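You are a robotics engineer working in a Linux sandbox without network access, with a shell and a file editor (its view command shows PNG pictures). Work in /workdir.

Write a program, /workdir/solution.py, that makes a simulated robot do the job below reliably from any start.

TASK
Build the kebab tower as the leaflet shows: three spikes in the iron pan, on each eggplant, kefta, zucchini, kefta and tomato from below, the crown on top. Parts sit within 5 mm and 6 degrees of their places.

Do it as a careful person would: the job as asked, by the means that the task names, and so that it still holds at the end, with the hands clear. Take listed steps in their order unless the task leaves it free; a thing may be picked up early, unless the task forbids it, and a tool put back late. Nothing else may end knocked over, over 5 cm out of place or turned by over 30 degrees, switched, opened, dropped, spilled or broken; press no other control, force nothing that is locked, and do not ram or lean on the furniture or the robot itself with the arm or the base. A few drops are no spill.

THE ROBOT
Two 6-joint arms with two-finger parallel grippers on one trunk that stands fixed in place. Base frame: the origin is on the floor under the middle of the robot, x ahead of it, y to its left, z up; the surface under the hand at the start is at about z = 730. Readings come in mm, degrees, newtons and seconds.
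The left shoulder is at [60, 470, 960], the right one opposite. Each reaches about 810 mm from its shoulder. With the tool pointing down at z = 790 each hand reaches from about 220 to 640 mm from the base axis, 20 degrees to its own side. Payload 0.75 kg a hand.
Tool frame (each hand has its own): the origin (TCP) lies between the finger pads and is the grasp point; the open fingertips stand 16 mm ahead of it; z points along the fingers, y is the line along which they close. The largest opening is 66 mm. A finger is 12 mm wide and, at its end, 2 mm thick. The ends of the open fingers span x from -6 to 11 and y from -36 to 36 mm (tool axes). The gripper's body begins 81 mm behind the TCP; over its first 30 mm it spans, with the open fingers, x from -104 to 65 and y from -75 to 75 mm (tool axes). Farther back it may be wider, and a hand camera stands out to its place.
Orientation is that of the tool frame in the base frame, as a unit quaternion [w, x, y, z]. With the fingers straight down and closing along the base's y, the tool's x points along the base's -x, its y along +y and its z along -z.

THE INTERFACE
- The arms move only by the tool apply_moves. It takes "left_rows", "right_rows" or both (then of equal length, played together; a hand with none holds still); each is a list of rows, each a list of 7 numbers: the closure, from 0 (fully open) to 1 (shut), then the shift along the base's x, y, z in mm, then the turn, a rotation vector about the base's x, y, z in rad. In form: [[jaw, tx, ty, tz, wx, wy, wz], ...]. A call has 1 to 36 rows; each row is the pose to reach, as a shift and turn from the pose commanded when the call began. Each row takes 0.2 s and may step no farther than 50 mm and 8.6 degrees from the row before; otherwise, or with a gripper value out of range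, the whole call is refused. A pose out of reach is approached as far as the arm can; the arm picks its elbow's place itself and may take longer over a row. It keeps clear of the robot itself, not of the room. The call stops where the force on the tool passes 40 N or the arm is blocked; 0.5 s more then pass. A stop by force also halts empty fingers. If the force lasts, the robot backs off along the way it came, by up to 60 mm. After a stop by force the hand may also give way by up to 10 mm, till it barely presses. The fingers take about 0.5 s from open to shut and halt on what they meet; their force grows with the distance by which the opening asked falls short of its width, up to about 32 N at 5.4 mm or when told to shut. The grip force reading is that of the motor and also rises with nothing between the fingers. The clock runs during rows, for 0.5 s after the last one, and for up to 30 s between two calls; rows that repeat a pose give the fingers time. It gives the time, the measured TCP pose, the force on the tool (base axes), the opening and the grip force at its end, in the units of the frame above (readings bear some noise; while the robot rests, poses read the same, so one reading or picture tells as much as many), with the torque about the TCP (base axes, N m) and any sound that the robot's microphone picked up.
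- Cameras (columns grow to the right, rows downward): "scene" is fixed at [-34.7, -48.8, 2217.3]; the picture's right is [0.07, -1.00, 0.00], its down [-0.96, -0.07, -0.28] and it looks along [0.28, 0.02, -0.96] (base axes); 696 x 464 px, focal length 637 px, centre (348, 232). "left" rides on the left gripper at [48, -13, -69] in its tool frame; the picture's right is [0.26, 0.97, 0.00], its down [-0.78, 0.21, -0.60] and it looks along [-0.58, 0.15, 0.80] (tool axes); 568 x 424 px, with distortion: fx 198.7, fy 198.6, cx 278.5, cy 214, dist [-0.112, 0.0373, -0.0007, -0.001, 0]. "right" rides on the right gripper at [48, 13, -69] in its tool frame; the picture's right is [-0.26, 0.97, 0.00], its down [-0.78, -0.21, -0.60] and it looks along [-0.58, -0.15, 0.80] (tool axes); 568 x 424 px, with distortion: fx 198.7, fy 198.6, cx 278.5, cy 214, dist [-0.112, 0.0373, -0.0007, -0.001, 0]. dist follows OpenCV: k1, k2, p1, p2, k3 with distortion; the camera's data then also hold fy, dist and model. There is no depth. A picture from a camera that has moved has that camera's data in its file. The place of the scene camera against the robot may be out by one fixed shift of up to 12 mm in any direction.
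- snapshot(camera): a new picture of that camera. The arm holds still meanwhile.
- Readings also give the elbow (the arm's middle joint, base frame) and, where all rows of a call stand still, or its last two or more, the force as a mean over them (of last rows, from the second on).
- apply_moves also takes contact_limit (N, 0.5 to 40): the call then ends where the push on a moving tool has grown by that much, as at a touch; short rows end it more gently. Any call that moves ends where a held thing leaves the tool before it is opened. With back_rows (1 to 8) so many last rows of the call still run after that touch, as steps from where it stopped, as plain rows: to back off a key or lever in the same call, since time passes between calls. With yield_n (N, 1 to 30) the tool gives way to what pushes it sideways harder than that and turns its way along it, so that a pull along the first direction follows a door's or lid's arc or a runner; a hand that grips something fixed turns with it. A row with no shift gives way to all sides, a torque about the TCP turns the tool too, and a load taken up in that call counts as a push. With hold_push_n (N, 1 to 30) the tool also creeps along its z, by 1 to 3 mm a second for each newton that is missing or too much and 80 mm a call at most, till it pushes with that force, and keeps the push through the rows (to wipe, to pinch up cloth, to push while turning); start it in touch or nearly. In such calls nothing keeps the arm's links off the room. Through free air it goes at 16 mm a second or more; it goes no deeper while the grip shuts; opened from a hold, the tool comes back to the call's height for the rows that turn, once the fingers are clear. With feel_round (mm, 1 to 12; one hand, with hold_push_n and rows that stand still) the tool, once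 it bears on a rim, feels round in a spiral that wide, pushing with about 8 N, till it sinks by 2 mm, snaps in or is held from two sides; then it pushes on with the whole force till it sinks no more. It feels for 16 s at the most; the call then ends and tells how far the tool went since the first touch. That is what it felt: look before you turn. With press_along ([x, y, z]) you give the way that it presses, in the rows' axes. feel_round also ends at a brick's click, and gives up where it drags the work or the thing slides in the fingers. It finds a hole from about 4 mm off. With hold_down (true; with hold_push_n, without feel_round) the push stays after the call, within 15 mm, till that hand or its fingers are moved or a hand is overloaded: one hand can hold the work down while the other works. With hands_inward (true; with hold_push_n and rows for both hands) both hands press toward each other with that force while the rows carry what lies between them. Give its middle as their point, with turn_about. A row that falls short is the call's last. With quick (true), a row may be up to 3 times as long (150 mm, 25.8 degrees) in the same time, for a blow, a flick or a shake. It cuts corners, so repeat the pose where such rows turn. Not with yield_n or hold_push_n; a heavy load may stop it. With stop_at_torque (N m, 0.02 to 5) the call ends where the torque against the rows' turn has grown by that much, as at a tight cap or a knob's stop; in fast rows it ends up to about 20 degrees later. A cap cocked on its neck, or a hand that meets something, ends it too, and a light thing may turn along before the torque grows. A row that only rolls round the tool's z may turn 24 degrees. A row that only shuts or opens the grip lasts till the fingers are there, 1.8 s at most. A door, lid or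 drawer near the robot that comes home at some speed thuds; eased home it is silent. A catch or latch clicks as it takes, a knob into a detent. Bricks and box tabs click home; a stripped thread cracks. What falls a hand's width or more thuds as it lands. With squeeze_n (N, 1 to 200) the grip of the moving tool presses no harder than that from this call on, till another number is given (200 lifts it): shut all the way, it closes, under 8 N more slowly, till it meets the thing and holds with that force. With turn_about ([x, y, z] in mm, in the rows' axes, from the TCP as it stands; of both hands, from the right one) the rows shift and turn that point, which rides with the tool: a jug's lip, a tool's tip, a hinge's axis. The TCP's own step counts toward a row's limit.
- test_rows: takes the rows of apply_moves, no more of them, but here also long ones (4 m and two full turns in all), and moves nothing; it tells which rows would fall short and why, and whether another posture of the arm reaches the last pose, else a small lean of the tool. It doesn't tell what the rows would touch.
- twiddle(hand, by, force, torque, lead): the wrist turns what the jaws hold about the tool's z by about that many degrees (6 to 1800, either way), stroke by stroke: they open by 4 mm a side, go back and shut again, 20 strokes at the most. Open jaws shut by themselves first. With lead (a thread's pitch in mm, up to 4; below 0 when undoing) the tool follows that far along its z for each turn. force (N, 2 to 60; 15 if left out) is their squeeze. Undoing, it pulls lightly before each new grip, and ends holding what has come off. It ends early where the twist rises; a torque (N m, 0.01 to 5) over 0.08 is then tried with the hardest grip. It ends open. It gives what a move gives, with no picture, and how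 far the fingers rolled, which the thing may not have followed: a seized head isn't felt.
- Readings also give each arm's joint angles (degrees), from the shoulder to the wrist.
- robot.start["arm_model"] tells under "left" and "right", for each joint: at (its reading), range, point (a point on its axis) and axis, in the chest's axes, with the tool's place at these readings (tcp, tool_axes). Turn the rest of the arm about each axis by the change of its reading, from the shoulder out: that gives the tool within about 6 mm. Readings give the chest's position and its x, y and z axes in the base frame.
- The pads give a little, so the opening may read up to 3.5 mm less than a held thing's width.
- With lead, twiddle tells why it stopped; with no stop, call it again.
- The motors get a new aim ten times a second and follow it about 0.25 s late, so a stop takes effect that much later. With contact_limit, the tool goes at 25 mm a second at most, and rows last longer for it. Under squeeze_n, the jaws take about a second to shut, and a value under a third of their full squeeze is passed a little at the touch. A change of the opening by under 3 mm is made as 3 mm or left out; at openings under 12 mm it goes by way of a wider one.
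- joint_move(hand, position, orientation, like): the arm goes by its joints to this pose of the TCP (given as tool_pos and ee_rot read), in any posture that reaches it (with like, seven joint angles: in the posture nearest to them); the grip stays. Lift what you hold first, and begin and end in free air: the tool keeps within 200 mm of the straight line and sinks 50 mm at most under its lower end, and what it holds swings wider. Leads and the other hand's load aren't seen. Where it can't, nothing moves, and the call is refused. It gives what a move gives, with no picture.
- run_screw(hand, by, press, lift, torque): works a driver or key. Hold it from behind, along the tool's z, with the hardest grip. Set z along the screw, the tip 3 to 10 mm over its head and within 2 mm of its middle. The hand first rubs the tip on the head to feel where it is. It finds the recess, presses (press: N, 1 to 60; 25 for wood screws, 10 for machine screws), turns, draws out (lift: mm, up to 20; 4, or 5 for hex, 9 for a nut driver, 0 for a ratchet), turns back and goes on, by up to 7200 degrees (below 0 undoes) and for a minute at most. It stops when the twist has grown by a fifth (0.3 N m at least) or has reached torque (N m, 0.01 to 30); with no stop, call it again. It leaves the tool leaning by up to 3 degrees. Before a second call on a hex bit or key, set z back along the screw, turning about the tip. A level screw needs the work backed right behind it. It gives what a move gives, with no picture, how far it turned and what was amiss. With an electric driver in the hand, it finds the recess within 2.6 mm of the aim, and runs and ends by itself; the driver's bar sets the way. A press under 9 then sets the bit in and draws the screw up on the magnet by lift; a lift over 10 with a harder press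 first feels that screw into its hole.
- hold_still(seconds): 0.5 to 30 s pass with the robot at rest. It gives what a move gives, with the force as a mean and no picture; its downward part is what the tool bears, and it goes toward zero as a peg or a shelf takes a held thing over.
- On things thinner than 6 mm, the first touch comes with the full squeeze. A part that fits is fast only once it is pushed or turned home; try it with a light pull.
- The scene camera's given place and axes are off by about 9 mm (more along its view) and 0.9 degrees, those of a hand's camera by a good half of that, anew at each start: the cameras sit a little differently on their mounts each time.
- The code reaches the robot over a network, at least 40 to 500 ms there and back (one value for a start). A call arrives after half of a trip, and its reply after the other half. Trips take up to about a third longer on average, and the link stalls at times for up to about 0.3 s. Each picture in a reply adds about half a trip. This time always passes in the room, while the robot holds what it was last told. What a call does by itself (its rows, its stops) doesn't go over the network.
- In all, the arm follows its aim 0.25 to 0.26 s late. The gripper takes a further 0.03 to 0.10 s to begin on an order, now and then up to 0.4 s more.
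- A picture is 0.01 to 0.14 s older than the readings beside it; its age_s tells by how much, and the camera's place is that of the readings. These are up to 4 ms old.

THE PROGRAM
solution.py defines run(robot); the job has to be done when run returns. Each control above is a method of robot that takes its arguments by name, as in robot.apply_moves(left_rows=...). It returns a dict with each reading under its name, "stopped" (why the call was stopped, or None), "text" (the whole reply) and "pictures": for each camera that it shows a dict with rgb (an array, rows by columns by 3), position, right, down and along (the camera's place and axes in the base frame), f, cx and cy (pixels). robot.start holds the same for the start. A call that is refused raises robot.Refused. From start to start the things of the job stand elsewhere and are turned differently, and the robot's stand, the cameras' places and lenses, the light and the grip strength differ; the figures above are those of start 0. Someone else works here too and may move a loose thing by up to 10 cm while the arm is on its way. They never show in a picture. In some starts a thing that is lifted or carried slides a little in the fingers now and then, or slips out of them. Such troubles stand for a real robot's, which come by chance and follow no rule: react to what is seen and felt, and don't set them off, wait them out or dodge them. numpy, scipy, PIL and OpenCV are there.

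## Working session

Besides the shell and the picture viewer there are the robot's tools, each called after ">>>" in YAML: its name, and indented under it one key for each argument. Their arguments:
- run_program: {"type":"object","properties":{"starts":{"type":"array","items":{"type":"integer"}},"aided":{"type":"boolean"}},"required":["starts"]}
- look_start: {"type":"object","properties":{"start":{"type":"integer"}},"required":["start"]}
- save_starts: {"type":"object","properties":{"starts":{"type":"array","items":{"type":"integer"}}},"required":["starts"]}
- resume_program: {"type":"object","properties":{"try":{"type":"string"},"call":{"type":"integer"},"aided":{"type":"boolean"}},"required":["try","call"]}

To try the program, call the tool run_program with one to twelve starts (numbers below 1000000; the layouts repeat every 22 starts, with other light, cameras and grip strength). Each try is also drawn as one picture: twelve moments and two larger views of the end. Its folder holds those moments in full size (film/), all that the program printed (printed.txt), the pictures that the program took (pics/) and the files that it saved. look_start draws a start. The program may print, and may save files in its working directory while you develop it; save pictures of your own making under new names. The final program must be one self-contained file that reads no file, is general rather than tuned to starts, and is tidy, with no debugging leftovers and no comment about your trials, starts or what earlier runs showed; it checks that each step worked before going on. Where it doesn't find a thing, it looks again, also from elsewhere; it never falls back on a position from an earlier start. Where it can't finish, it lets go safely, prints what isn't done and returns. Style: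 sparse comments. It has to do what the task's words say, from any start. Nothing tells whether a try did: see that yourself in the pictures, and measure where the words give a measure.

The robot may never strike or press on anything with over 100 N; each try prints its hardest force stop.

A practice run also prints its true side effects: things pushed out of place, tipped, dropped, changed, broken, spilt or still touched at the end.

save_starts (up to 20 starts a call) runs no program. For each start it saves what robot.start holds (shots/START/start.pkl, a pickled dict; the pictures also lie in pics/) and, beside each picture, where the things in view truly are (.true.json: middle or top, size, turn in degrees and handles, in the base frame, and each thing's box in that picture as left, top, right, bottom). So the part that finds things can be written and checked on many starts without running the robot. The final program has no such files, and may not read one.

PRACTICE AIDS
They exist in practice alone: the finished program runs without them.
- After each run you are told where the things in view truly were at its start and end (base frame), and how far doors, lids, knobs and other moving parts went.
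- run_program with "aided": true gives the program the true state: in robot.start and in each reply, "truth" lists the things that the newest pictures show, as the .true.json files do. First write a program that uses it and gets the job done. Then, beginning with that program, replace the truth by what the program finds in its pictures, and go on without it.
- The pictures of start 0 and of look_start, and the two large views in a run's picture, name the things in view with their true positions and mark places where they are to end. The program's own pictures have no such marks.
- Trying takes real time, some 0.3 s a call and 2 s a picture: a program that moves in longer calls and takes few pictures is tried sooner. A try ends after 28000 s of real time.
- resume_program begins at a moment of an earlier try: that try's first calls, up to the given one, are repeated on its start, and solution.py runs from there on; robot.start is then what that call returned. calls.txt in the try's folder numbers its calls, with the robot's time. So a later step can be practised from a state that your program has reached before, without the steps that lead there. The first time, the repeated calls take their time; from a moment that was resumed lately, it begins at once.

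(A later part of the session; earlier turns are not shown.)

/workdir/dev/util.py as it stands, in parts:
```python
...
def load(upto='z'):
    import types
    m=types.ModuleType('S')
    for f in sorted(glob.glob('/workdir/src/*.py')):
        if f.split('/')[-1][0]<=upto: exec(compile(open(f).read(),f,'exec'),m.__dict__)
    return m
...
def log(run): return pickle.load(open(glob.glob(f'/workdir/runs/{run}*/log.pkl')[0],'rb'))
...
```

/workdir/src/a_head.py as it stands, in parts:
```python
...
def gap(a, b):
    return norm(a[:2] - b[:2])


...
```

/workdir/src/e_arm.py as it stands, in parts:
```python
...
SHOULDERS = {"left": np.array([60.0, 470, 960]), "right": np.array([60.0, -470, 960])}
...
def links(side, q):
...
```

```bash
cd /workdir; cut -c1-230 runs/011_start0/notes.txt
```

```text
[c34 p14 8s] calibration 89 sightings 89 used 16 marks 0.16
[c34 p14 13s] calibration 91 sightings 90 used 16 marks 0.13
[c34 p14 13s] errors [[-0.16  0.17 -0.53  0.22  0.35 -3.72 -0.65 -0.26 -1.04  0.1  -0.43 -0.03]
 [-0.52 -0.13 -0.11  0.97  0.42 -0.96 -0.86  0.3  -0.76 -0.1  -0.42 -0.01]]
[c34 p14 21s] found eggplant [304.66 395.04 746.45] 12.06 0.2
[c34 p14 21s] found eggplant [366.39 246.89 748.93] 2.36 -0.07
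[c34 p14 21s] found eggplant [320.77 108.91 741.93] 1.5 0.02
[c34 p14 21s] found tomato [283.64 222.98 746.2 ] 0.68 0.0
[c34 p14 21s] found zucchini [278.69  24.76 740.43] 0.52 0.0
[c34 p14 21s] found kefta [ 268.81 -270.47  742.66] 2.84 0.01
[c34 p14 21s] found kefta [ 341.57 -338.1   751.32] 1.85 0.01
[c34 p14 21s] found kefta [ 351.31 -449.15  743.32] 1.12 -0.01
[c34 p14 21s] found zucchini [480.56 327.4  749.11] 0.4 0.0
[c34 p14 21s] found tomato [479.14 190.48 753.97] 1.92 -0.01
[c34 p14 21s] found kefta [334.29 -47.19 742.98] 1.65 0.0
[c34 p14 21s] found kefta [ 293.35 -132.05  747.4 ] 18.13 -0.13
[c34 p14 21s] found tomato [483.32 269.41 754.29] 4.38 -0.02
[c34 p14 21s] found kefta [ 472.78 -424.04  742.39] 0.89 -0.01
[c34 p14 21s] found zucchini [636.64 354.12 741.98] 0.72 0.0
[c34 p14 21s] found spike [ 588.19 -265.9   734.7 ] 0.42 -0.0
[c34 p14 21s] found spike [ 571.76 -157.23  734.56] 0.48 -0.0
[c34 p14 21s] found spike [ 580.07 -211.71  734.51] 0.1 0.0
[c34 p14 21s] found crown [ 637.44 -430.58  730.58] 0.13 19.06
[c34 p14 21s] found pan [496.82   4.41 731.03] 0.0 8.32
[c34 p14 21s] FETCH spike 0 right [ 588.19 -265.9   734.7 ] costs [10000.   10000.   10000.       2.79     3.52     4.11]
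[c34 p14 21s]   pick heading 35.96 tilt 35.0 rise 0.0
[c36 p15 21s]   confirm spike [ 0.67 -0.32 -0.14] lean 0.24 score 0.85
[c39 p16 21s]   confirm spike [-0.49  0.27  0.28] lean 0.26 score 0.84
[c41 p16 21s]    settle right [-1.7  -0.57 -0.68] -> [1.56 0.56 0.66]
[c42 p16 21s]    settle right [1.56 0.56 0.66] -> [-1.4  -0.27 -0.97]
[c43 p16 21s]    settle right [-1.4  -0.27 -0.97] -> [1.03 1.4  1.67]
[c44 p16 21s]    settle right [1.03 1.4  1.67] -> [-2.18  0.23 -0.39]
[c45 p16 21s]   gripped 4.6 of 5.3 miss [2.59 0.11 0.74] 28.9
[c47 p17 21s]   in hand [ 66.41   0.52 101.16] [ 0.58  0.46 -0.65] lean 1.47 score 0.8 width 4.6
[c47 p17 21s]   approach cost 0.9 height 0.0 heading 47.32 [44.74 51.97 53.19  1.68 39.18 -4.52]
[c51 p19 22s]   in hand [ 66.26   0.24 100.83] [-0.15 -0.28 -0.33] lean 0.48 score 0.91 width 4.6
[c51 p19 22s]   measure side shift [1.42 1.11 1.33] base moved [1.5  0.32 0.25] lean 0.33 0.17 scores [0.89 0.64 0.75 0.94]
[c51 p19 22s]   miss [-2.52 -0.71 34.5 ] above 29.0
[c52 p19 22s]    settle right [ 2.73 -1.97  7.29] -> [ 0.2  -0.89 -0.34]
[c53 p19 22s]    settle right [ 0.2  -0.89 -0.34] -> [-0.97 -0.53 -0.01]
[c54 p19 22s]    settle right [-0.97 -0.53 -0.01] -> [-1.1  -0.13 -1.5 ]
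[c55 p19 22s]    settle right [-1.1  -0.13 -1.5 ] -> [-1.   -0.14 -1.34]
[c57 p21 22s]   in hand [ 66.03   0.14 101.66] [-0.09 -0.16  1.58] lean 0.35 score 0.9 width 4.6
[c57 p21 22s]   measure side shift [ 1.27 -0.24  3.69] base moved [-0.15  0.13  0.35] lean 0.37 0.27 scores [0.88 0.71 0.82 0.88]
[c57 p21 22s]   miss [ 0.52 -0.13 24.92] above 29.0
[c58 p21 22s]    settle right [-1.59  0.12 -1.46] -> [-1.01  0.27 -0.87]
[c59 p21 22s]    settle right [-1.01  0.27 -0.87] -> [ 0.55 -0.82 -0.75]
[c60 p21 22s]    settle right [ 0.55 -0.82 -0.75] -> [-0.95  0.15 -0.69]
[c61 p21 22s]    settle right [-0.95  0.15 -0.69] -> [-0.8   0.85 -0.41]
[c63 p23 22s]   in hand [ 65.74   0.24 100.72] [-0.2  -0.03  0.38] lean 0.12 score 0.87 width 4.6
[c63 p23 22s]   measure side shift [ 0.4  -0.73  2.2 ] base moved [-0.18 -0.06  0.1 ] lean 0.32 0.35 scores [0.86 0.69 0.76 0.86]
[c63 p23 22s]   miss [-0.05 -1.29 26.32] above 29.0
[c64 p23 22s]    settle right [-0.66  0.96 -0.34] -> [ 0.06 -0.79  0.14]
[c65 p23 22s]    settle right [ 0.06 -0.79  0.14] -> [-0.82  0.6   0.01]
[c66 p23 22s]    settle right [-0.82  0.6   0.01] -> [-0.94 -0.59 -0.16]
[c67 p23 22s]    settle right [-0.94 -0.59 -0.16] -> [-1.42 -0.19 -0.31]
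[c68 p23 22s]   entered [-1.25 -0.77 12.2 ] [0.3, 0.2, 1.4]
[c70 p25 22s]   in hand [ 65.9    0.02 101.5 ] [-0.04 -0.28  1.41] lean 0.41 score 0.84 width 4.6
[c70 p25 22s]   measure side shift [ 0.29 -1.4   3.17] base moved [-3.61  0.67 -0.1 ] lean 0.51 0.27 scores [0.85 0.58 0.7  0.85]
[c70 p25 22s]   miss [ 2.88 -0.98 11.49]
[c71 p25 22s]   down [ 2.8  -1.14  1.36] [-2.3, -3.6, 4.7]
[c73 p27 22s]   in hand [ 65.15   0.05 102.99] [-0.73 -0.11  1.91] lean 0.9 score 0.86 width 5.0
[c73 p27 23s]   measure side shift [ 0.18 -0.37  0.75] base moved [ 1.23  1.06 -1.08] lean 0.44 0.25 scores [0.87 0.64 0.73 0.93]
[c73 p27 23s]   miss [ 2.58 -1.17  1.11]
[c77 p29 23s]   PLACED spike [ 4.46  0.36 -0.82] 1.24 [0.87 0.65]
[c77 p29 23s] FETCH spike 2 right [ 580.07 -211.71  734.51] costs [10000.   10000.       2.88     1.5 ]
[c77 p29 23s]   pick heading 36.16 tilt 30.0 rise 0.0
[c80 p30 23s]   confirm spike [-0.55 -0.12  0.61] lean 0.13 score 0.86
[c83 p31 23s]   confirm spike [-0.27  0.52  0.22] lean 0.31 score 0.85
[c85 p31 23s]   gripped 4.6 of 5.3 miss [ 0.23 -0.47  0.29] 28.1
[c87 p32 23s]   in hand [ 61.09   0.27 106.22] [ 0.81  0.13 -1.07] lean 0.98 score 0.87 width 4.6
[c87 p32 23s]   approach cost 0.51 height 0.0 heading 47.44 [46.17 36.51 80.33  0.52 32.29 -2.54]
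[c91 p34 23s]   in hand [ 60.76   0.1  107.4 ] [-0.32 -0.17  1.18] lean 0.52 score 0.85 width 5.0
[c91 p34 23s]   measure side shift [ 0.15 -0.34  1.59] base moved [ 1.65 -2.54  2.87] lean 0.72 0.2 scores [0.84 0.77 0.93 0.84]
[c91 p34 23s]   miss [-2.21  3.81 34.43] above 29.0
[c92 p34 23s]    settle right [ 3.7  -3.78  6.41] -> [-0.   -0.07 -0.48]
[c94 p36 23s]   in hand [ 60.24  -0.   108.55] [-0.4  -0.17  1.88] lean 1.07 score 0.78 width 5.0
[c94 p36 23s]   measure side shift [-1.2  -1.19  1.04] base moved [-0.3  -0.59 -0.79] lean 0.67 0.32 scores [0.78 0.77 0.93 0.82]
[c94 p36 23s]   miss [ 1.26  1.18 26.84] above 29.0
[c95 p36 23s]   entered [-0.47 -0.09 14.54] [-1.2, -1.1, 1.9]
[c97 p38 23s]   in hand [ 59.61  -0.   107.11] [-0.76 -0.11 -0.31] lean 0.19 score 0.77 width 5.0
[c97 p38 24s]   measure side shift [ 0.42 -0.05  1.55] base moved [-0.1   0.07 -0.26] lean 0.6 0.32 scores [0.72 0.83 0.88 0.84]
[c97 p38 24s]   miss [ 0.12  0.26 16.11]
[c98 p38 24s]   down [0.37 0.41 1.49] [-4.6, -6.0, 2.6]
[c100 p40 24s]   in hand [ 58.97  -0.23 109.23] [-0.23 -0.29  2.62] lean 0.83 score 0.79 width 5.0
[c100 p40 24s]   measure side shift [-1.03 -1.08  0.82] base moved [-0.09 -0.16 -0.29] lean 0.59 0.3 scores [0.79 0.68 0.91 0.91]
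[c100 p40 24s]   miss [0.73 1.35 0.21]
[c104 p42 24s]   PLACED spike [1.39 1.39 0.27] 0.07 [0.83 0.85]
[c104 p42 24s] FETCH spike 1 right [ 571.76 -157.23  734.56] costs [10000.       2.85]
[c104 p42 24s]   pick heading 29.9 tilt 30.0 rise 0.0
[c107 p43 24s]   confirm spike [-0.08 -0.14  0.08] lean 0.75 score 0.8
[c110 p44 24s]   confirm spike [-0.18  0.23 -0.22] lean 0.77 score 0.85
[c112 p44 24s]   gripped 4.6 of 5.3 miss [ 0.27 -0.33  0.47] 29.9
[c114 p45 24s]   in hand [ 60.66   0.2  106.06] [ 0.43  0.84 -1.06] lean 1.21 score 0.84 width 4.6
[c114 p45 24s]   approach cost 1.98 height 0.0 heading 23.57 [ 57.35  50.95  53.05 -22.26  51.14  43.3 ]
[c119 p47 24s]   in hand [ 59.15  -0.07 106.82] [-1.52 -0.26  0.76] lean 2.87 score 0.86 width 4.6
[c119 p47 25s]   measure side shift [-0.54 -1.15  1.95] base moved [0.61 1.88 1.92] lean 2.35 0.23 scores [0.86 0.8  0.9  0.77]
[c119 p47 25s]   miss [ 0.82 -1.63 35.06] above 29.0
[c120 p47 25s]    settle right [-0.03  1.07  9.33] -> [-0.48  0.28 -0.67]
[c121 p47 25s]    settle right [-0.48  0.28 -0.67] -> [-0.69 -0.55 -1.35]
[c122 p47 25s]    settle right [-0.69 -0.55 -1.35] -> [ 0.35 -0.34  1.03]
[c123 p47 25s]    settle right [ 0.35 -0.34  1.03] -> [-1.77 -0.26 -1.68]
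[c125 p49 25s]   in hand [ 58.67  -0.23 108.19] [-0.69 -0.18  1.5 ] lean 1.24 score 0.85 width 4.6
[c125 p49 25s]   measure side shift [-0.9  -1.29  2.12] base moved [-0.76 -0.71 -1.76] lean 0.19 0.21 scores [0.87 0.74 0.85 0.76]
[c125 p49 25s]   miss [ 0.45  0.54 25.62] above 29.0
[c126 p49 25s]    settle right [-0.42 -0.54 -1.35] -> [ 1.73 -1.05  1.7 ]
[c127 p49 25s]    settle right [ 1.73 -1.05  1.7 ] -> [ 1.99 -1.01  2.01]
[c128 p49 25s]    settle right [ 1.99 -1.01  2.01] -> [ 2.25 -0.79  1.98]
[c129 p49 25s]    settle right [ 2.25 -0.79  1.98] -> [ 1.56 -0.59  0.88]
[c130 p49 25s]   entered [-0.31 -0.82 10.53] [2.8, 1.5, 1.4]
[c132 p51 25s]   in hand [ 56.06   0.11 109.9 ] [-3.07  0.29  2.17] lean 2.26 score 0.84 width 4.6
[c132 p51 25s]   measure side shift [ 0.24 -0.77  1.97] base moved [ 0.1   0.07 -0.09] lean 1.59 0.2 scores [0.85 0.81 0.91 0.73]
[c132 p51 25s]   miss [ 2.74  0.9  10.36]
[c133 p51 25s]   down [ 1.15 -0.17 -0.04] [-7.2, -9.3, -1.0]
[c135 p53 25s]   in hand [ 54.1   -0.27 111.44] [-2.2  -0.41  1.87] lean 2.61 score 0.88 width 4.6
[c135 p53 25s]   measure side shift [ 0.5  -0.69  1.87] base moved [ 0.1  -0.53 -0.07] lean 2.4 0.21 scores [0.88 0.58 0.88 0.84]
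[c135 p53 25s]   miss [ 3.66  1.04 -0.55]
[c139 p55 25s]   PLACED spike [ 1.32  1.39 -1.85] 0.47 [0.78 0.86]
[c139 p55 25s] FETCH eggplant 0 right [320.77 108.91 741.93] costs [10000.      25.36    24.16 10000.   10000.      22.62]
[c139 p55 25s]   pick heading 88.66 tilt 35.0 rise 2.17
[c143 p56 25s]   confirm eggplant [ 0.85 -1.3   0.13] lean 0.25 score 0.94
[c146 p57 25s]   confirm eggplant [0.24 0.11 0.08] lean 0.04 score 0.9
[c148 p57 25s]    settle right [0.66 0.83 1.07] -> [ 1.03 -0.06  0.35]
[c149 p57 25s]   gripped 45.9 of 46 miss [-2.47 -0.85  0.53] 5.4
[c151 p58 25s]   in hand [5.94 0.25 9.5 ] [-0.46  0.25  0.83] lean 0.19 score 0.81 width 45.9
[c151 p58 25s]   approach cost 17.6 height 89.58 heading 64.66 [ 41.21  62.19  46.91  20.55  39.43 -37.19]
[c155 p60 26s]   in hand [5.97 0.04 9.55] [ 0.03 -0.21  0.05] lean 1.35 score 0.88 width 45.9
[c155 p60 26s]   measure side shift [0.27 0.09 0.93] base moved [-0.68 -0.63  0.24] lean 1.4 0.9 scores [0.88 0.98 0.86 0.65]
[c155 p60 26s]   miss [  4.2    2.21 160.41] above 150.0
[c156 p60 26s]    settle right [10.16  2.8   7.99] -> [1.53 0.53 0.6 ]
[c157 p60 26s]    settle right [1.53 0.53 0.6 ] -> [0.13 0.24 0.15]
[c159 p62 26s]   in hand [5.88 0.18 9.67] [-0.04  0.07  0.05] lean 0.89 score 0.9 width 45.9
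[c159 p62 26s]   measure side shift [-0.19 -0.81  1.1 ] base moved [0.31 0.81 0.72] lean 0.91 0.37 scores [0.9  0.98 0.8  0.67]
[c159 p62 26s]   miss [ -1.39  -1.91 147.44] above 150.0
[c160 p62 26s]    settle right [-2.29 -0.68  0.95] -> [ 1.68 -0.19  1.83]
[c161 p62 26s]    settle right [ 1.68 -0.19  1.83] -> [-2.03 -0.44 -1.92]
[c162 p62 26s]    settle right [-2.03 -0.44 -1.92] -> [ 2.04 -0.16  1.56]
[c163 p62 26s]    settle right [ 2.04 -0.16  1.56] -> [-1.39 -1.04 -1.15]
[c165 p64 26s]   in hand [5.93 0.14 9.61] [ 0.07 -0.05 -0.09] lean 0.12 score 0.88 width 45.9
[c165 p64 26s]   measure side shift [ 0.1  -0.79  2.05] base moved [-0.35 -0.15  0.26] lean 0.16 0.2 scores [0.87 0.95 0.87 0.68]
[c165 p64 26s]   miss [ -1.39  -0.19 146.01] above 150.0
[c166 p64 26s]    settle right [-1.68 -1.21 -1.25] -> [1.75 0.88 2.44]
[c167 p64 26s]    settle right [1.75 0.88 2.44] -> [-3.99 -0.33 -2.81]
[c168 p64 26s]    settle right [-3.99 -0.33 -2.81] -> [1.7  0.13 1.99]
[c169 p64 26s]    settle right [1.7  0.13 1.99] -> [1.67 0.22 1.89]
[c170 p64 26s]   entered [ -0.73  -0.34 129.46] [4.0, 3.8, 1.9]
[c172 p66 26s]   in hand [5.85 0.25 9.71] [-0.05  0.08  0.05] lean 0.32 score 0.9 width 45.9
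[c172 p66 26s]   measure side shift [-0.07 -1.67  3.17] base moved [-0.26 -0.15  0.43] lean 0.27 0.26 scores [0.9  0.86 0.88 0.63]
[c172 p66 26s]   miss [ -0.48   0.17 129.01]
[c173 p66 26s]   down [-1.16  0.78 91.9 ] [-0.1, -0.5, 2.3]
[c177 p68 26s]   PLACED eggplant [ 0.93  0.74 -2.07] 1.68 [0.68 0.89]
[c177 p68 26s] FETCH eggplant 2 left [366.39 246.89 748.93] costs [10000.      20.81 10000.   10000.  ]
[c177 p68 26s]   pick heading 49.92 tilt 40.0 rise 3.84
[c179 p69 26s]   confirm eggplant [-0.88 -2.03  1.03] lean 0.5 score 0.97
[c182 p70 26s]   confirm eggplant [-0.03 -0.   -0.29] lean 0.26 score 0.9
[c184 p70 26s]    settle left [-0.95  0.98  1.19] -> [-0.67 -0.03 -0.24]
[c185 p70 26s]   gripped 45.1 of 46 miss [0.78 0.79 0.55] 6.0
[c187 p71 26s]   in hand [ 2.91  0.41 10.47] [-0.67  0.41  1.34] lean 0.76 score 0.83 width 45.1
[c187 p71 26s]   approach cost 9.42 height 29.17 heading -5.02 [-59.75  63.12  46.07  39.54  53.35 -69.29]
[c193 p73 27s]   in hand [ 2.99  0.57 10.41] [ 0.09  0.15 -0.05] lean 0.87 score 0.85 width 45.1
[c193 p73 27s]   measure side shift [-2.    0.05  0.25] base moved [-1.08  1.11  0.1 ] lean 0.93 0.48 scores [0.86 0.98 0.73 0.71]
[c193 p73 27s]   miss [  0.96   0.41 149.93] above 150.0
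[c194 p73 27s]    settle left [ 2.14 -0.35  0.82] -> [-4.25 -1.45 -5.47]
[c195 p73 27s]    settle left [-4.25 -1.45 -5.47] -> [-3.53 -0.79 -3.97]
[c196 p73 27s]    settle left [-3.53 -0.79 -3.97] -> [-0.88  1.47  0.38]
[c197 p73 27s]    settle left [-0.88  1.47  0.38] -> [2.15 0.54 2.93]
[c198 p73 27s]   entered [ -1.23   1.44 128.54] [4.3, -6.1, 1.1]
[c200 p75 27s]   in hand [ 2.91  0.49 10.57] [-0.1  -0.09  0.18] lean 0.71 score 0.9 width 45.1
[c200 p75 27s]   measure side shift [-2.18 -0.38 -0.64] base moved [-0.58 -1.11 -0.14] lean 0.74 0.31 scores [0.89 0.95 0.78 0.68]
[c200 p75 27s]   miss [ -0.71   1.24 128.62]
[c201 p75 27s]   down [ 0.1   1.93 28.61] [-0.9, 3.2, 0.9]
[c205 p77 27s]   PLACED eggplant [ 0.37 -0.63  1.6 ] 0.53 [0.94 0.97]
[c205 p77 27s] FETCH eggplant 1 left [304.66 395.04 746.45] costs [10000. 10000.]
```

View /workdir/runs/011_start0/film.png

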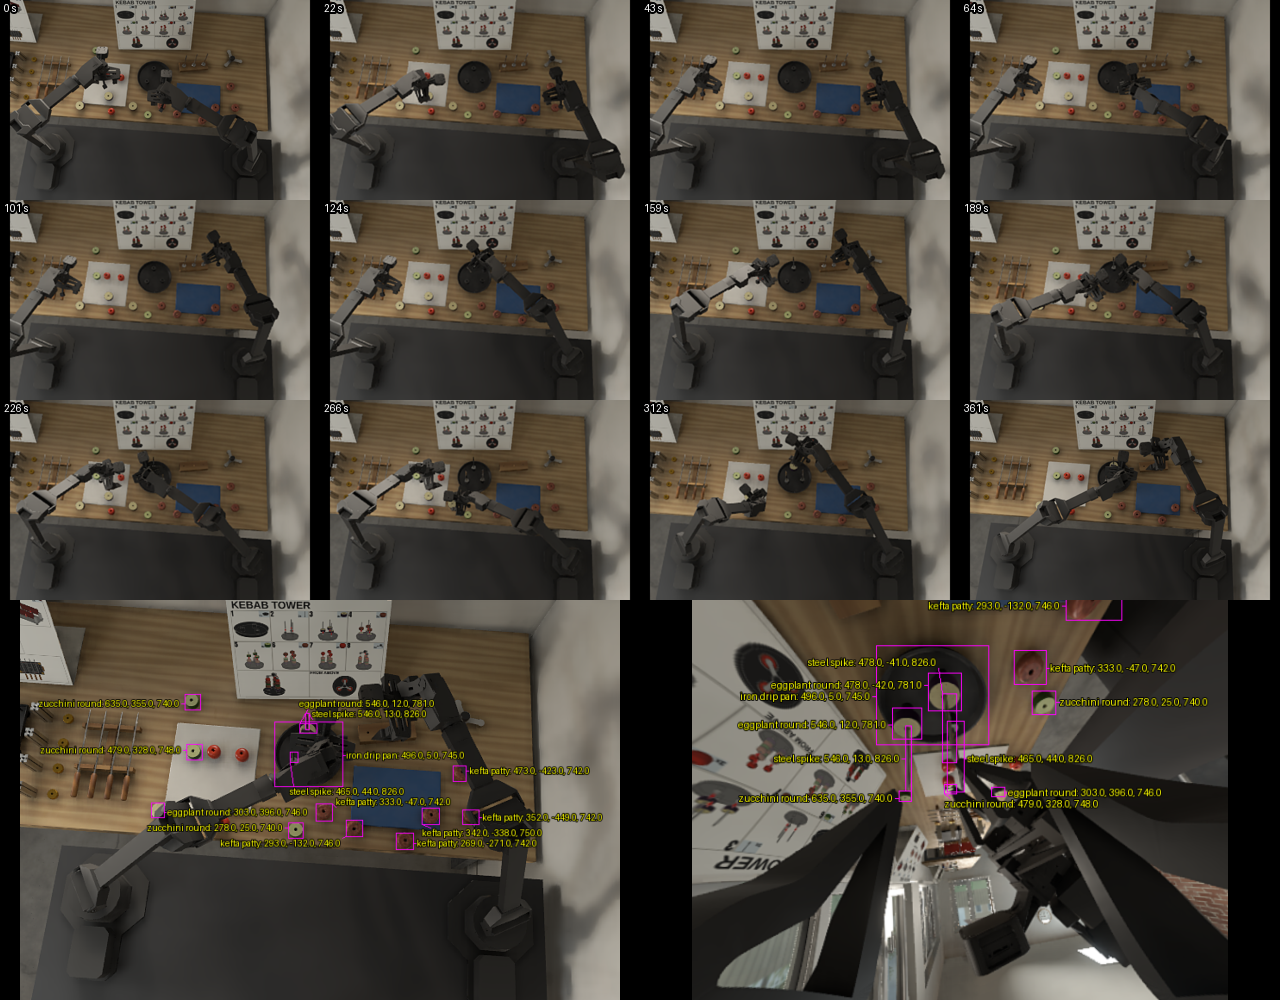

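```bash
cd /workdir/dev && cat > t15.py <<'E'
from util import *
S=load(); ims=[]
D=[]
for run in ('011_start0','011_start1'):
    for t,x in log(run):
        if t=='play': D.append(dict(x,run=run))
d=np.degrees
for j in (1,2):
  print('joint',j+1)
  for x in [x for x in D if x['run']=='011_start0' and x['side']=='right'][8:75]:
    T,w,e=S.links(x['side'],x['q']); r=S.gap(w,S.SHOULDERS[x['side']])
    if j==1: print(x['call'],'r %3d'%r,'tot',d(x['total']),'lag',d(x['q']-x['command']),'err',d(x['q']-x['goal']),'droop',d(x['droop'][1:3]))
E
python3 t15.py
```

```text
joint 2
34 r 283 tot [ 18.37 -17.99  11.82 -27.71  25.54  59.68] lag [-0.27  1.32 -0.16  0.21 -0.12 -0.28] err [-0.18 -0.37 -0.17  0.14 -0.06 -0.2 ] droop [-0.34 -0.16]
35 r 458 tot [ -0.25  36.75 -30.91  16.04 -36.98 -28.21] lag [ 0.19  0.34  0.77 -0.51  0.42  0.55] err [ 0.06  0.6   0.09 -0.21  0.19  0.37] droop [-0.53 -0.25]
38 r 456 tot [ -0.03   5.13   4.63   5.95 -10.19  -6.91] lag [-0.01  0.42 -0.01 -0.53  0.55  0.22] err [-0.02  0.39  0.02 -0.19  0.28 -0.03] droop [-0.24 -0.2 ]
40 r 455 tot [-0.18  0.37  0.4   2.11 -1.19 -1.86] lag [ 0.31  0.22  0.22 -1.21  0.11  1.04] err [ 0.17 -0.01  0.24 -0.83 -0.22  0.79] droop [-0.05 -0.19]
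41 r 456 tot [-0.17  0.   -0.24  0.83  0.22 -0.79] lag [ 0.08  1.06  0.78  0.14 -0.1  -0.41] err [-0.1  -0.04 -0.07  0.63 -0.08 -0.77] droop [-0.05 -0.07]
42 r 455 tot [ 0.1   0.05  0.07 -0.63  0.    0.77] lag [-0.05  0.28  0.29  0.   -0.09 -0.08] err [ 0.05  0.06  0.23 -0.02 -0.2  -0.03] droop [-0.05 -0.11]
43 r 456 tot [-0.05 -0.06 -0.23  0.    0.28  0.  ] lag [-0.11  1.87  0.61  0.35  0.46 -0.46] err [-0.28 -0.11 -0.21  0.53  0.5  -0.55] droop [-0.05 -0.11]
44 r 455 tot [ 0.28  0.11  0.21 -0.52 -0.5   0.58] lag [-0.31  0.22  0.28  0.69  0.33 -0.92] err [-0.16 -0.    0.32  0.68 -0.04 -0.86] droop [-0.05 -0.21]
46 r 455 tot [ 0.   -4.32 -2.35 -4.66  6.17  5.31] lag [-0.1   2.06  0.92  0.61 -0.08 -0.67] err [-0.05  0.08  0.04  0.47 -0.14 -0.5 ] droop [-0.05 -0.05]
48 r 564 tot [ 27.06  22.76 -40.07 -18.32  12.97  28.38] lag [-0.06  0.86  0.22 -0.08  0.89  0.04] err [ 0.12  0.59 -0.68 -0.3   0.56  0.31] droop [-0.01 -0.03]
52 r 566 tot [-0.28  0.98 -0.38  0.63 -0.66 -0.51] lag [ 0.16  0.58  0.63 -0.11  0.3   0.09] err [ 0.05  0.03  0.01  0.12 -0.14  0.01] droop [ 0.28 -0.32]
53 r 565 tot [-0.05 -0.03  0.    0.    0.14  0.  ] lag [ 0.16  2.24  0.42 -0.18  0.17  0.34] err [ 0.05 -0.08  0.19 -0.17  0.06  0.4 ] droop [ 0.29 -0.31]
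54 r 566 tot [-0.05  0.08 -0.2   0.    0.   -0.41] lag [ 0.1   0.67  0.77  0.22 -0.02  0.15] err [-0.02  0.11  0.15  0.23 -0.29  0.06] droop [ 0.29 -0.31]
55 r 566 tot [ 0.02 -0.11 -0.15 -0.18  0.23  0.  ] lag [-0.12  2.39  0.9   0.16 -0.17 -0.33] err [ 0.02  0.07  0.21 -0.03 -0.29 -0.28] droop [ 0.29 -0.24]
58 r 566 tot [-0.02  0.28 -1.07  0.    1.14  0.  ] lag [ 0.08  0.27  1.75  0.22 -0.96 -0.34] err [-0.04 -0.29  0.96  0.24 -1.03 -0.29] droop [ 0.29 -0.14]
59 r 567 tot [ 0.04  0.29 -0.96  0.    1.03  0.  ] lag [-0.06  0.59  0.85 -0.18 -0.12  0.18] err [ 0.09  0.17 -0.23 -0.17 -0.07  0.23] droop [0.15 0.15]
60 r 567 tot [-0.09 -0.17  0.23  0.    0.    0.  ] lag [ 0.19  2.35  0.17 -0.3   0.29  0.38] err [ 0.05  0.09 -0.03 -0.29  0.2   0.43] droop [0.23 0.04]
61 r 567 tot [-0.05 -0.09  0.03  0.34 -0.13 -0.36] lag [ 0.09  2.41 -0.05 -0.29  0.62  0.27] err [-0.06  0.15 -0.24 -0.08  0.38  0.17] droop [0.23 0.02]
64 r 568 tot [ 0.11 -0.19  0.36  0.   -0.49  0.  ] lag [-0.08  2.43 -0.26 -0.05  0.86  0.26] err [ 0.04  0.17 -0.45 -0.02  0.54  0.28] droop [0.23 0.02]
65 r 567 tot [-0.04 -0.17  0.45  0.   -0.54  0.  ] lag [ 0.09  2.31 -0.15 -0.13  0.77  0.04] err [-0.05  0.05 -0.11 -0.1   0.35  0.06] droop [ 0.23 -0.21]
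66 r 567 tot [ 0.05 -0.05  0.11  0.   -0.35  0.  ] lag [-0.03  2.3  -0.14 -0.26  0.79  0.51] err [ 0.09  0.04 -0.05 -0.22  0.3   0.52] droop [ 0.23 -0.26]
67 r 567 tot [-0.09 -0.04  0.05  0.24 -0.3  -0.73] lag [ 0.19  2.25  0.   -0.38  0.75  0.65] err [ 0.04 -0.02  0.12 -0.15  0.2   0.52] droop [ 0.23 -0.29]
68 r 567 tot [ 0.03  0.75  1.   -0.12 -2.06 -0.04] lag [-0.06  0.54  0.04  0.09  0.65  0.28] err [ 0.04  0.04  0.16 -0.05  0.06  0.04] droop [ 0.23 -0.29]
71 r 567 tot [ 0.23  1.01  0.09 -0.07 -0.6   0.27] lag [-0.22  0.36  0.13 -0.22  0.28  0.24] err [-0.13 -0.16  0.16 -0.35 -0.32  0.3 ] droop [ 0.25 -0.21]
75 r 569 tot [  0.    -3.09 -11.23  -0.36  14.31   0.56] lag [ 0.04  1.1  -0.22  0.08  0.43  0.06] err [ 0.03  0.66 -0.94  0.02  0.19  0.06] droop [ 0.17 -0.21]
78 r 480 tot [-19.98 -22.07  41.1    6.68 -13.64 -12.4 ] lag [-0.1   0.26  0.21 -0.01  0.1  -0.23] err [-0.11 -0.47  0.53  0.33 -0.48 -0.54] droop [ 0.46 -0.49]
82 r 481 tot [ 0.09  5.22  4.45  1.74 -9.52 -1.98] lag [-0.1   0.36  0.06 -0.13  0.06  0.01] err [ 0.02 -0.14  0.12  0.14 -0.42 -0.2 ] droop [ 0.23 -0.23]
84 r 481 tot [-0.07  0.71  0.61  0.63 -1.03 -0.54] lag [ 0.19  0.45 -0.16 -0.58  0.62  0.39] err [ 0.04  0.02 -0.16 -0.34  0.22  0.23] droop [ 0.16 -0.17]
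86 r 480 tot [ 0.   -3.81 -2.75 -1.61  6.46  1.98] lag [ 0.01  2.21  0.89  0.28 -0.19 -0.37] err [-0.01  0.01  0.21  0.19 -0.33 -0.28] droop [ 0.17 -0.25]
88 r 494 tot [21.37  2.98 -4.05 -8.24 -0.66 14.44] lag [-0.04  0.49 -0.14  0.26  0.6  -0.1 ] err [-0.07  0.04 -0.17  0.53  0.23 -0.26] droop [ 0.17 -0.14]
92 r 496 tot [-0.36  0.91 -0.35  0.    0.13 -0.4 ] lag [ 0.24  0.48  0.8  -0.35 -0.14  0.4 ] err [ 0.08  0.02  0.1  -0.38 -0.26  0.3 ] droop [ 0.19 -0.23]
95 r 497 tot [-0.13  1.21  0.26  0.46 -0.83 -0.38] lag [ 0.14  0.27  0.29  0.1   0.17 -0.27] err [-0.03 -0.21  0.3   0.27 -0.2  -0.43] droop [ 0.2  -0.18]
98 r 500 tot [ 0.03  1.78 -0.1  -0.07 -1.09  0.03] lag [-0.1   0.28  0.78  0.27  0.47 -0.14] err [-0.   -0.09 -0.12 -0.02  0.14  0.09] droop [ 0.1  -0.03]
102 r 500 tot [ 0.   -5.86 -7.6  -0.46 13.45  0.62] lag [ 0.04  2.07  0.62  0.46  0.03 -0.28] err [ 0.   -0.02 -0.22  0.17 -0.03 -0.05] droop [ 0.06 -0.09]
105 r 497 tot [-13.43   0.47   3.68  -3.21  -4.81   6.26] lag [ 0.07  0.39 -0.04 -0.29  0.62  0.43] err [ 0.04  0.07 -0.01 -0.6   0.27  0.66] droop [ 0.05 -0.2 ]
109 r 494 tot [  0.01   4.46   5.08  -0.08 -10.09   0.27] lag [ 0.07  0.25  0.43 -0.26  0.07  0.19] err [ 0.04 -0.1   0.47 -0.46 -0.33  0.31] droop [ 0.08 -0.21]
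111 r 495 tot [-0.22  0.8   0.01  1.15 -0.89 -0.84] lag [ 0.04  0.34  0.58  0.23  0.34 -0.24] err [-0.12  0.04  0.    0.52 -0.   -0.49] droop [0.03 0.03]
113 r 495 tot [ 0.   -3.67 -2.77  0.09  6.44 -0.12] lag [ 0.03  2.28  0.92 -0.24  0.04  0.26] err [ 0.02  0.19 -0.03 -0.05  0.    0.11] droop [0.05 0.03]
116 r 562 tot [ 25.33  15.32 -27.47 -19.32  17.3   38.03] lag [-0.11  0.71 -0.45  0.55  0.8  -0.28] err [-0.12  0.29 -0.63  0.34  0.46 -0.15] droop [0.15 0.01]
120 r 571 tot [-0.65  3.39 -5.7   2.72  3.61 -2.41] lag [ 0.06  0.18  1.6  -0.03 -0.75  0.07] err [-0.08 -0.38  0.95  0.1  -0.88 -0.07] droop [ 0.29 -0.28]
121 r 572 tot [ 0.08  0.38 -0.95  0.    0.88  0.  ] lag [-0.18  0.47  1.01  0.28 -0.23 -0.18] err [-0.04  0.1   0.07  0.18 -0.24 -0.16] droop [0.1  0.01]
122 r 573 tot [ 0.04 -0.1  -0.07 -0.28  0.24  0.  ] lag [-0.14  2.26  0.57  0.48  0.38 -0.12] err [ 0.01  0.08 -0.4   0.18  0.41 -0.1 ] droop [0.15 0.04]
123 r 572 tot [ 0.   -0.08  0.4  -0.18 -0.41  0.32] lag [ 0.    2.19  0.6   0.41  0.07 -0.35] err [ 0.02  0.01  0.38  0.08 -0.28 -0.17] droop [0.15 0.04]
126 r 573 tot [-0.09 -0.16  0.    0.26  0.21  0.  ] lag [ 0.15  2.37  0.    0.05  0.45 -0.18] err [ 0.04  0.18 -0.78  0.11  0.45 -0.12] droop [0.15 0.24]
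127 r 573 tot [-0.04 -0.18  0.77  0.   -0.45  0.  ] lag [ 0.16  2.39 -0.48  0.15  0.94  0.03] err [ 0.04  0.2  -0.89 -0.01  0.55  0.09] droop [0.15 0.24]
128 r 572 tot [-0.04 -0.2   0.89  0.   -0.55  0.  ] lag [ 0.16  2.31 -0.59  0.04  0.86 -0.  ] err [ 0.03  0.12 -0.71 -0.13  0.36  0.06] droop [ 0.15 -0.05]
129 r 572 tot [-0.03 -0.12  0.71  0.   -0.36  0.  ] lag [ 0.13  2.2  -0.42  0.21  0.5   0.01] err [-0.    0.02 -0.26  0.04 -0.07  0.07] droop [ 0.15 -0.34]
130 r 571 tot [ 0.04  0.59  1.58 -0.45 -1.71  0.66] lag [-0.15  0.45  0.29  0.22  0.08  0.37] err [-0.02  0.03  0.59 -0.14 -0.47  0.58] droop [ 0.15 -0.47]
133 r 577 tot [-0.14  2.22 -2.8   1.06  1.89 -0.93] lag [ 0.08  0.34  1.   -0.2  -0.15  0.24] err [-0.05 -0.1   0.25 -0.14 -0.31  0.04] droop [ 0.17 -0.18]
137 r 578 tot [  0.     0.53 -18.1    1.84  16.96  -4.93] lag [-0.01  0.78  0.47  0.04 -0.11  0.04] err [-0.01  0.39 -0.4   0.13 -0.21 -0.17] droop [ 0.12 -0.05]
140 r 541 tot [  4.48 -14.92  23.    26.46 -13.53 -56.48] lag [-0.18  2.07  0.49 -0.02  0.18 -0.17] err [-0.04 -0.27  0.57  0.05 -0.18 -0.34] droop [ 0.31 -0.25]
141 r 533 tot [  0.81   9.12  19.76  13.98 -28.14 -23.07] lag [-0.05  0.51 -0.08 -0.3   0.5   0.08] err [-0.04  0.06 -0.29 -0.24  0.18 -0.03] droop [0.18 0.03]
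145 r 532 tot [-0.66  4.38  0.06  6.79 -3.48 -6.65] lag [ 0.2   0.57  0.25 -0.77  0.71  0.57] err [ 0.08  0.1  -0.57 -0.66  0.36  0.46] droop [ 0.21 -0.11]
147 r 530 tot [-0.05  0.83  0.5   1.41 -1.34 -1.46] lag [ 0.09  0.38  0.09 -0.39  0.4   0.27] err [-0.04 -0.14  0.03 -0.17 -0.02  0.08] droop [ 0.26 -0.11]
148 r 530 tot [ 0.04  0.14 -0.03  0.17  0.    0.  ] lag [-0.14  0.4   0.87  0.15  0.19 -0.38] err [-0.   -0.06  0.04  0.4  -0.08 -0.44] droop [ 0.19 -0.09]
150 r 532 tot [ 0.   -5.2   0.74 -3.87  3.77  4.54] lag [-0.01  2.6   0.26 -0.01  0.12 -0.08] err [-0.    0.38 -0.19 -0.24 -0.    0.01] droop [ 0.19 -0.09]
152 r 578 tot [-19.77   3.03 -35.9  -14.7   27.9   21.99] lag [ 0.09  1.54 -1.45 -0.09  1.53  0.23] err [-0.03  0.89 -2.28 -0.27  1.41  0.31] droop [ 0.38 -0.09]
156 r 575 tot [-0.06 -2.01  6.21  1.11 -3.7  -1.24] lag [ 0.21  2.94 -0.94 -0.76  0.8   0.58] err [ 0.1   0.24 -0.73 -0.48  0.27  0.31] droop [ 0.66 -0.38]
157 r 575 tot [-0.1  -0.24  0.73  0.48 -0.27 -0.31] lag [ 0.21  2.99 -0.96 -0.8   0.94  0.55] err [ 0.07  0.18 -0.46 -0.43  0.35  0.22] droop [ 0.79 -0.67]
160 r 579 tot [-0.05  1.87 -3.83  0.    2.34  0.72] lag [ 0.08  1.11 -0.28  0.06  0.58 -0.35] err [-0.07 -0.03 -0.31  0.31  0.22 -0.43] droop [ 0.87 -0.9 ]
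161 r 579 tot [ 0.07  0.03  0.31 -0.35 -0.22  0.43] lag [-0.17  1.03 -0.2   0.23  0.37 -0.36] err [-0.04 -0.1   0.68  0.29 -0.34 -0.36] droop [ 0.86 -1.06]
162 r 579 tot [ 0.04  0.1  -0.68 -0.29  0.34  0.36] lag [-0.13  1.14 -0.21  0.12  0.45 -0.22] err [ 0.01  0.01 -0.37  0.12  0.11 -0.15] droop [ 0.86 -0.77]
163 r 579 tot [ 0.    0.    0.37  0.   -0.11  0.  ] lag [ 0.01  2.04 -0.62 -0.16  0.8  -0.11] err [ 0.02  0.03  0.17  0.02  0.14 -0.16] droop [ 0.86 -0.96]
166 r 579 tot [-0.11  0.46 -1.21  0.    0.62  0.  ] lag [ 0.1   0.95 -0.09 -0.23  0.42 -0.03] err [-0.03 -0.18 -0.15 -0.05  0.03 -0.07] droop [ 0.86 -0.87]
167 r 579 tot [0.03 0.18 0.15 0.   0.   0.  ] lag [-0.12  0.66  0.66 -0.14 -0.11 -0.06] err [ 0.01 -0.38  1.43  0.04 -0.65 -0.1 ] droop [ 0.77 -0.95]
168 r 579 tot [ 0.    0.38 -1.43  0.    0.62  0.  ] lag [ 0.02  0.78  0.36 -0.23  0.25  0.18] err [ 0.03 -0.26  0.09 -0.06 -0.14  0.14] droop [ 0.77 -0.66]
169 r 579 tot [-0.05  0.26 -0.09  0.17  0.14  0.  ] lag [ 0.15  0.71  0.31 -0.48  0.27 -0.15] err [ 0.02 -0.2  -0.   -0.11 -0.09 -0.19] droop [ 0.64 -0.62]
joint 3
```

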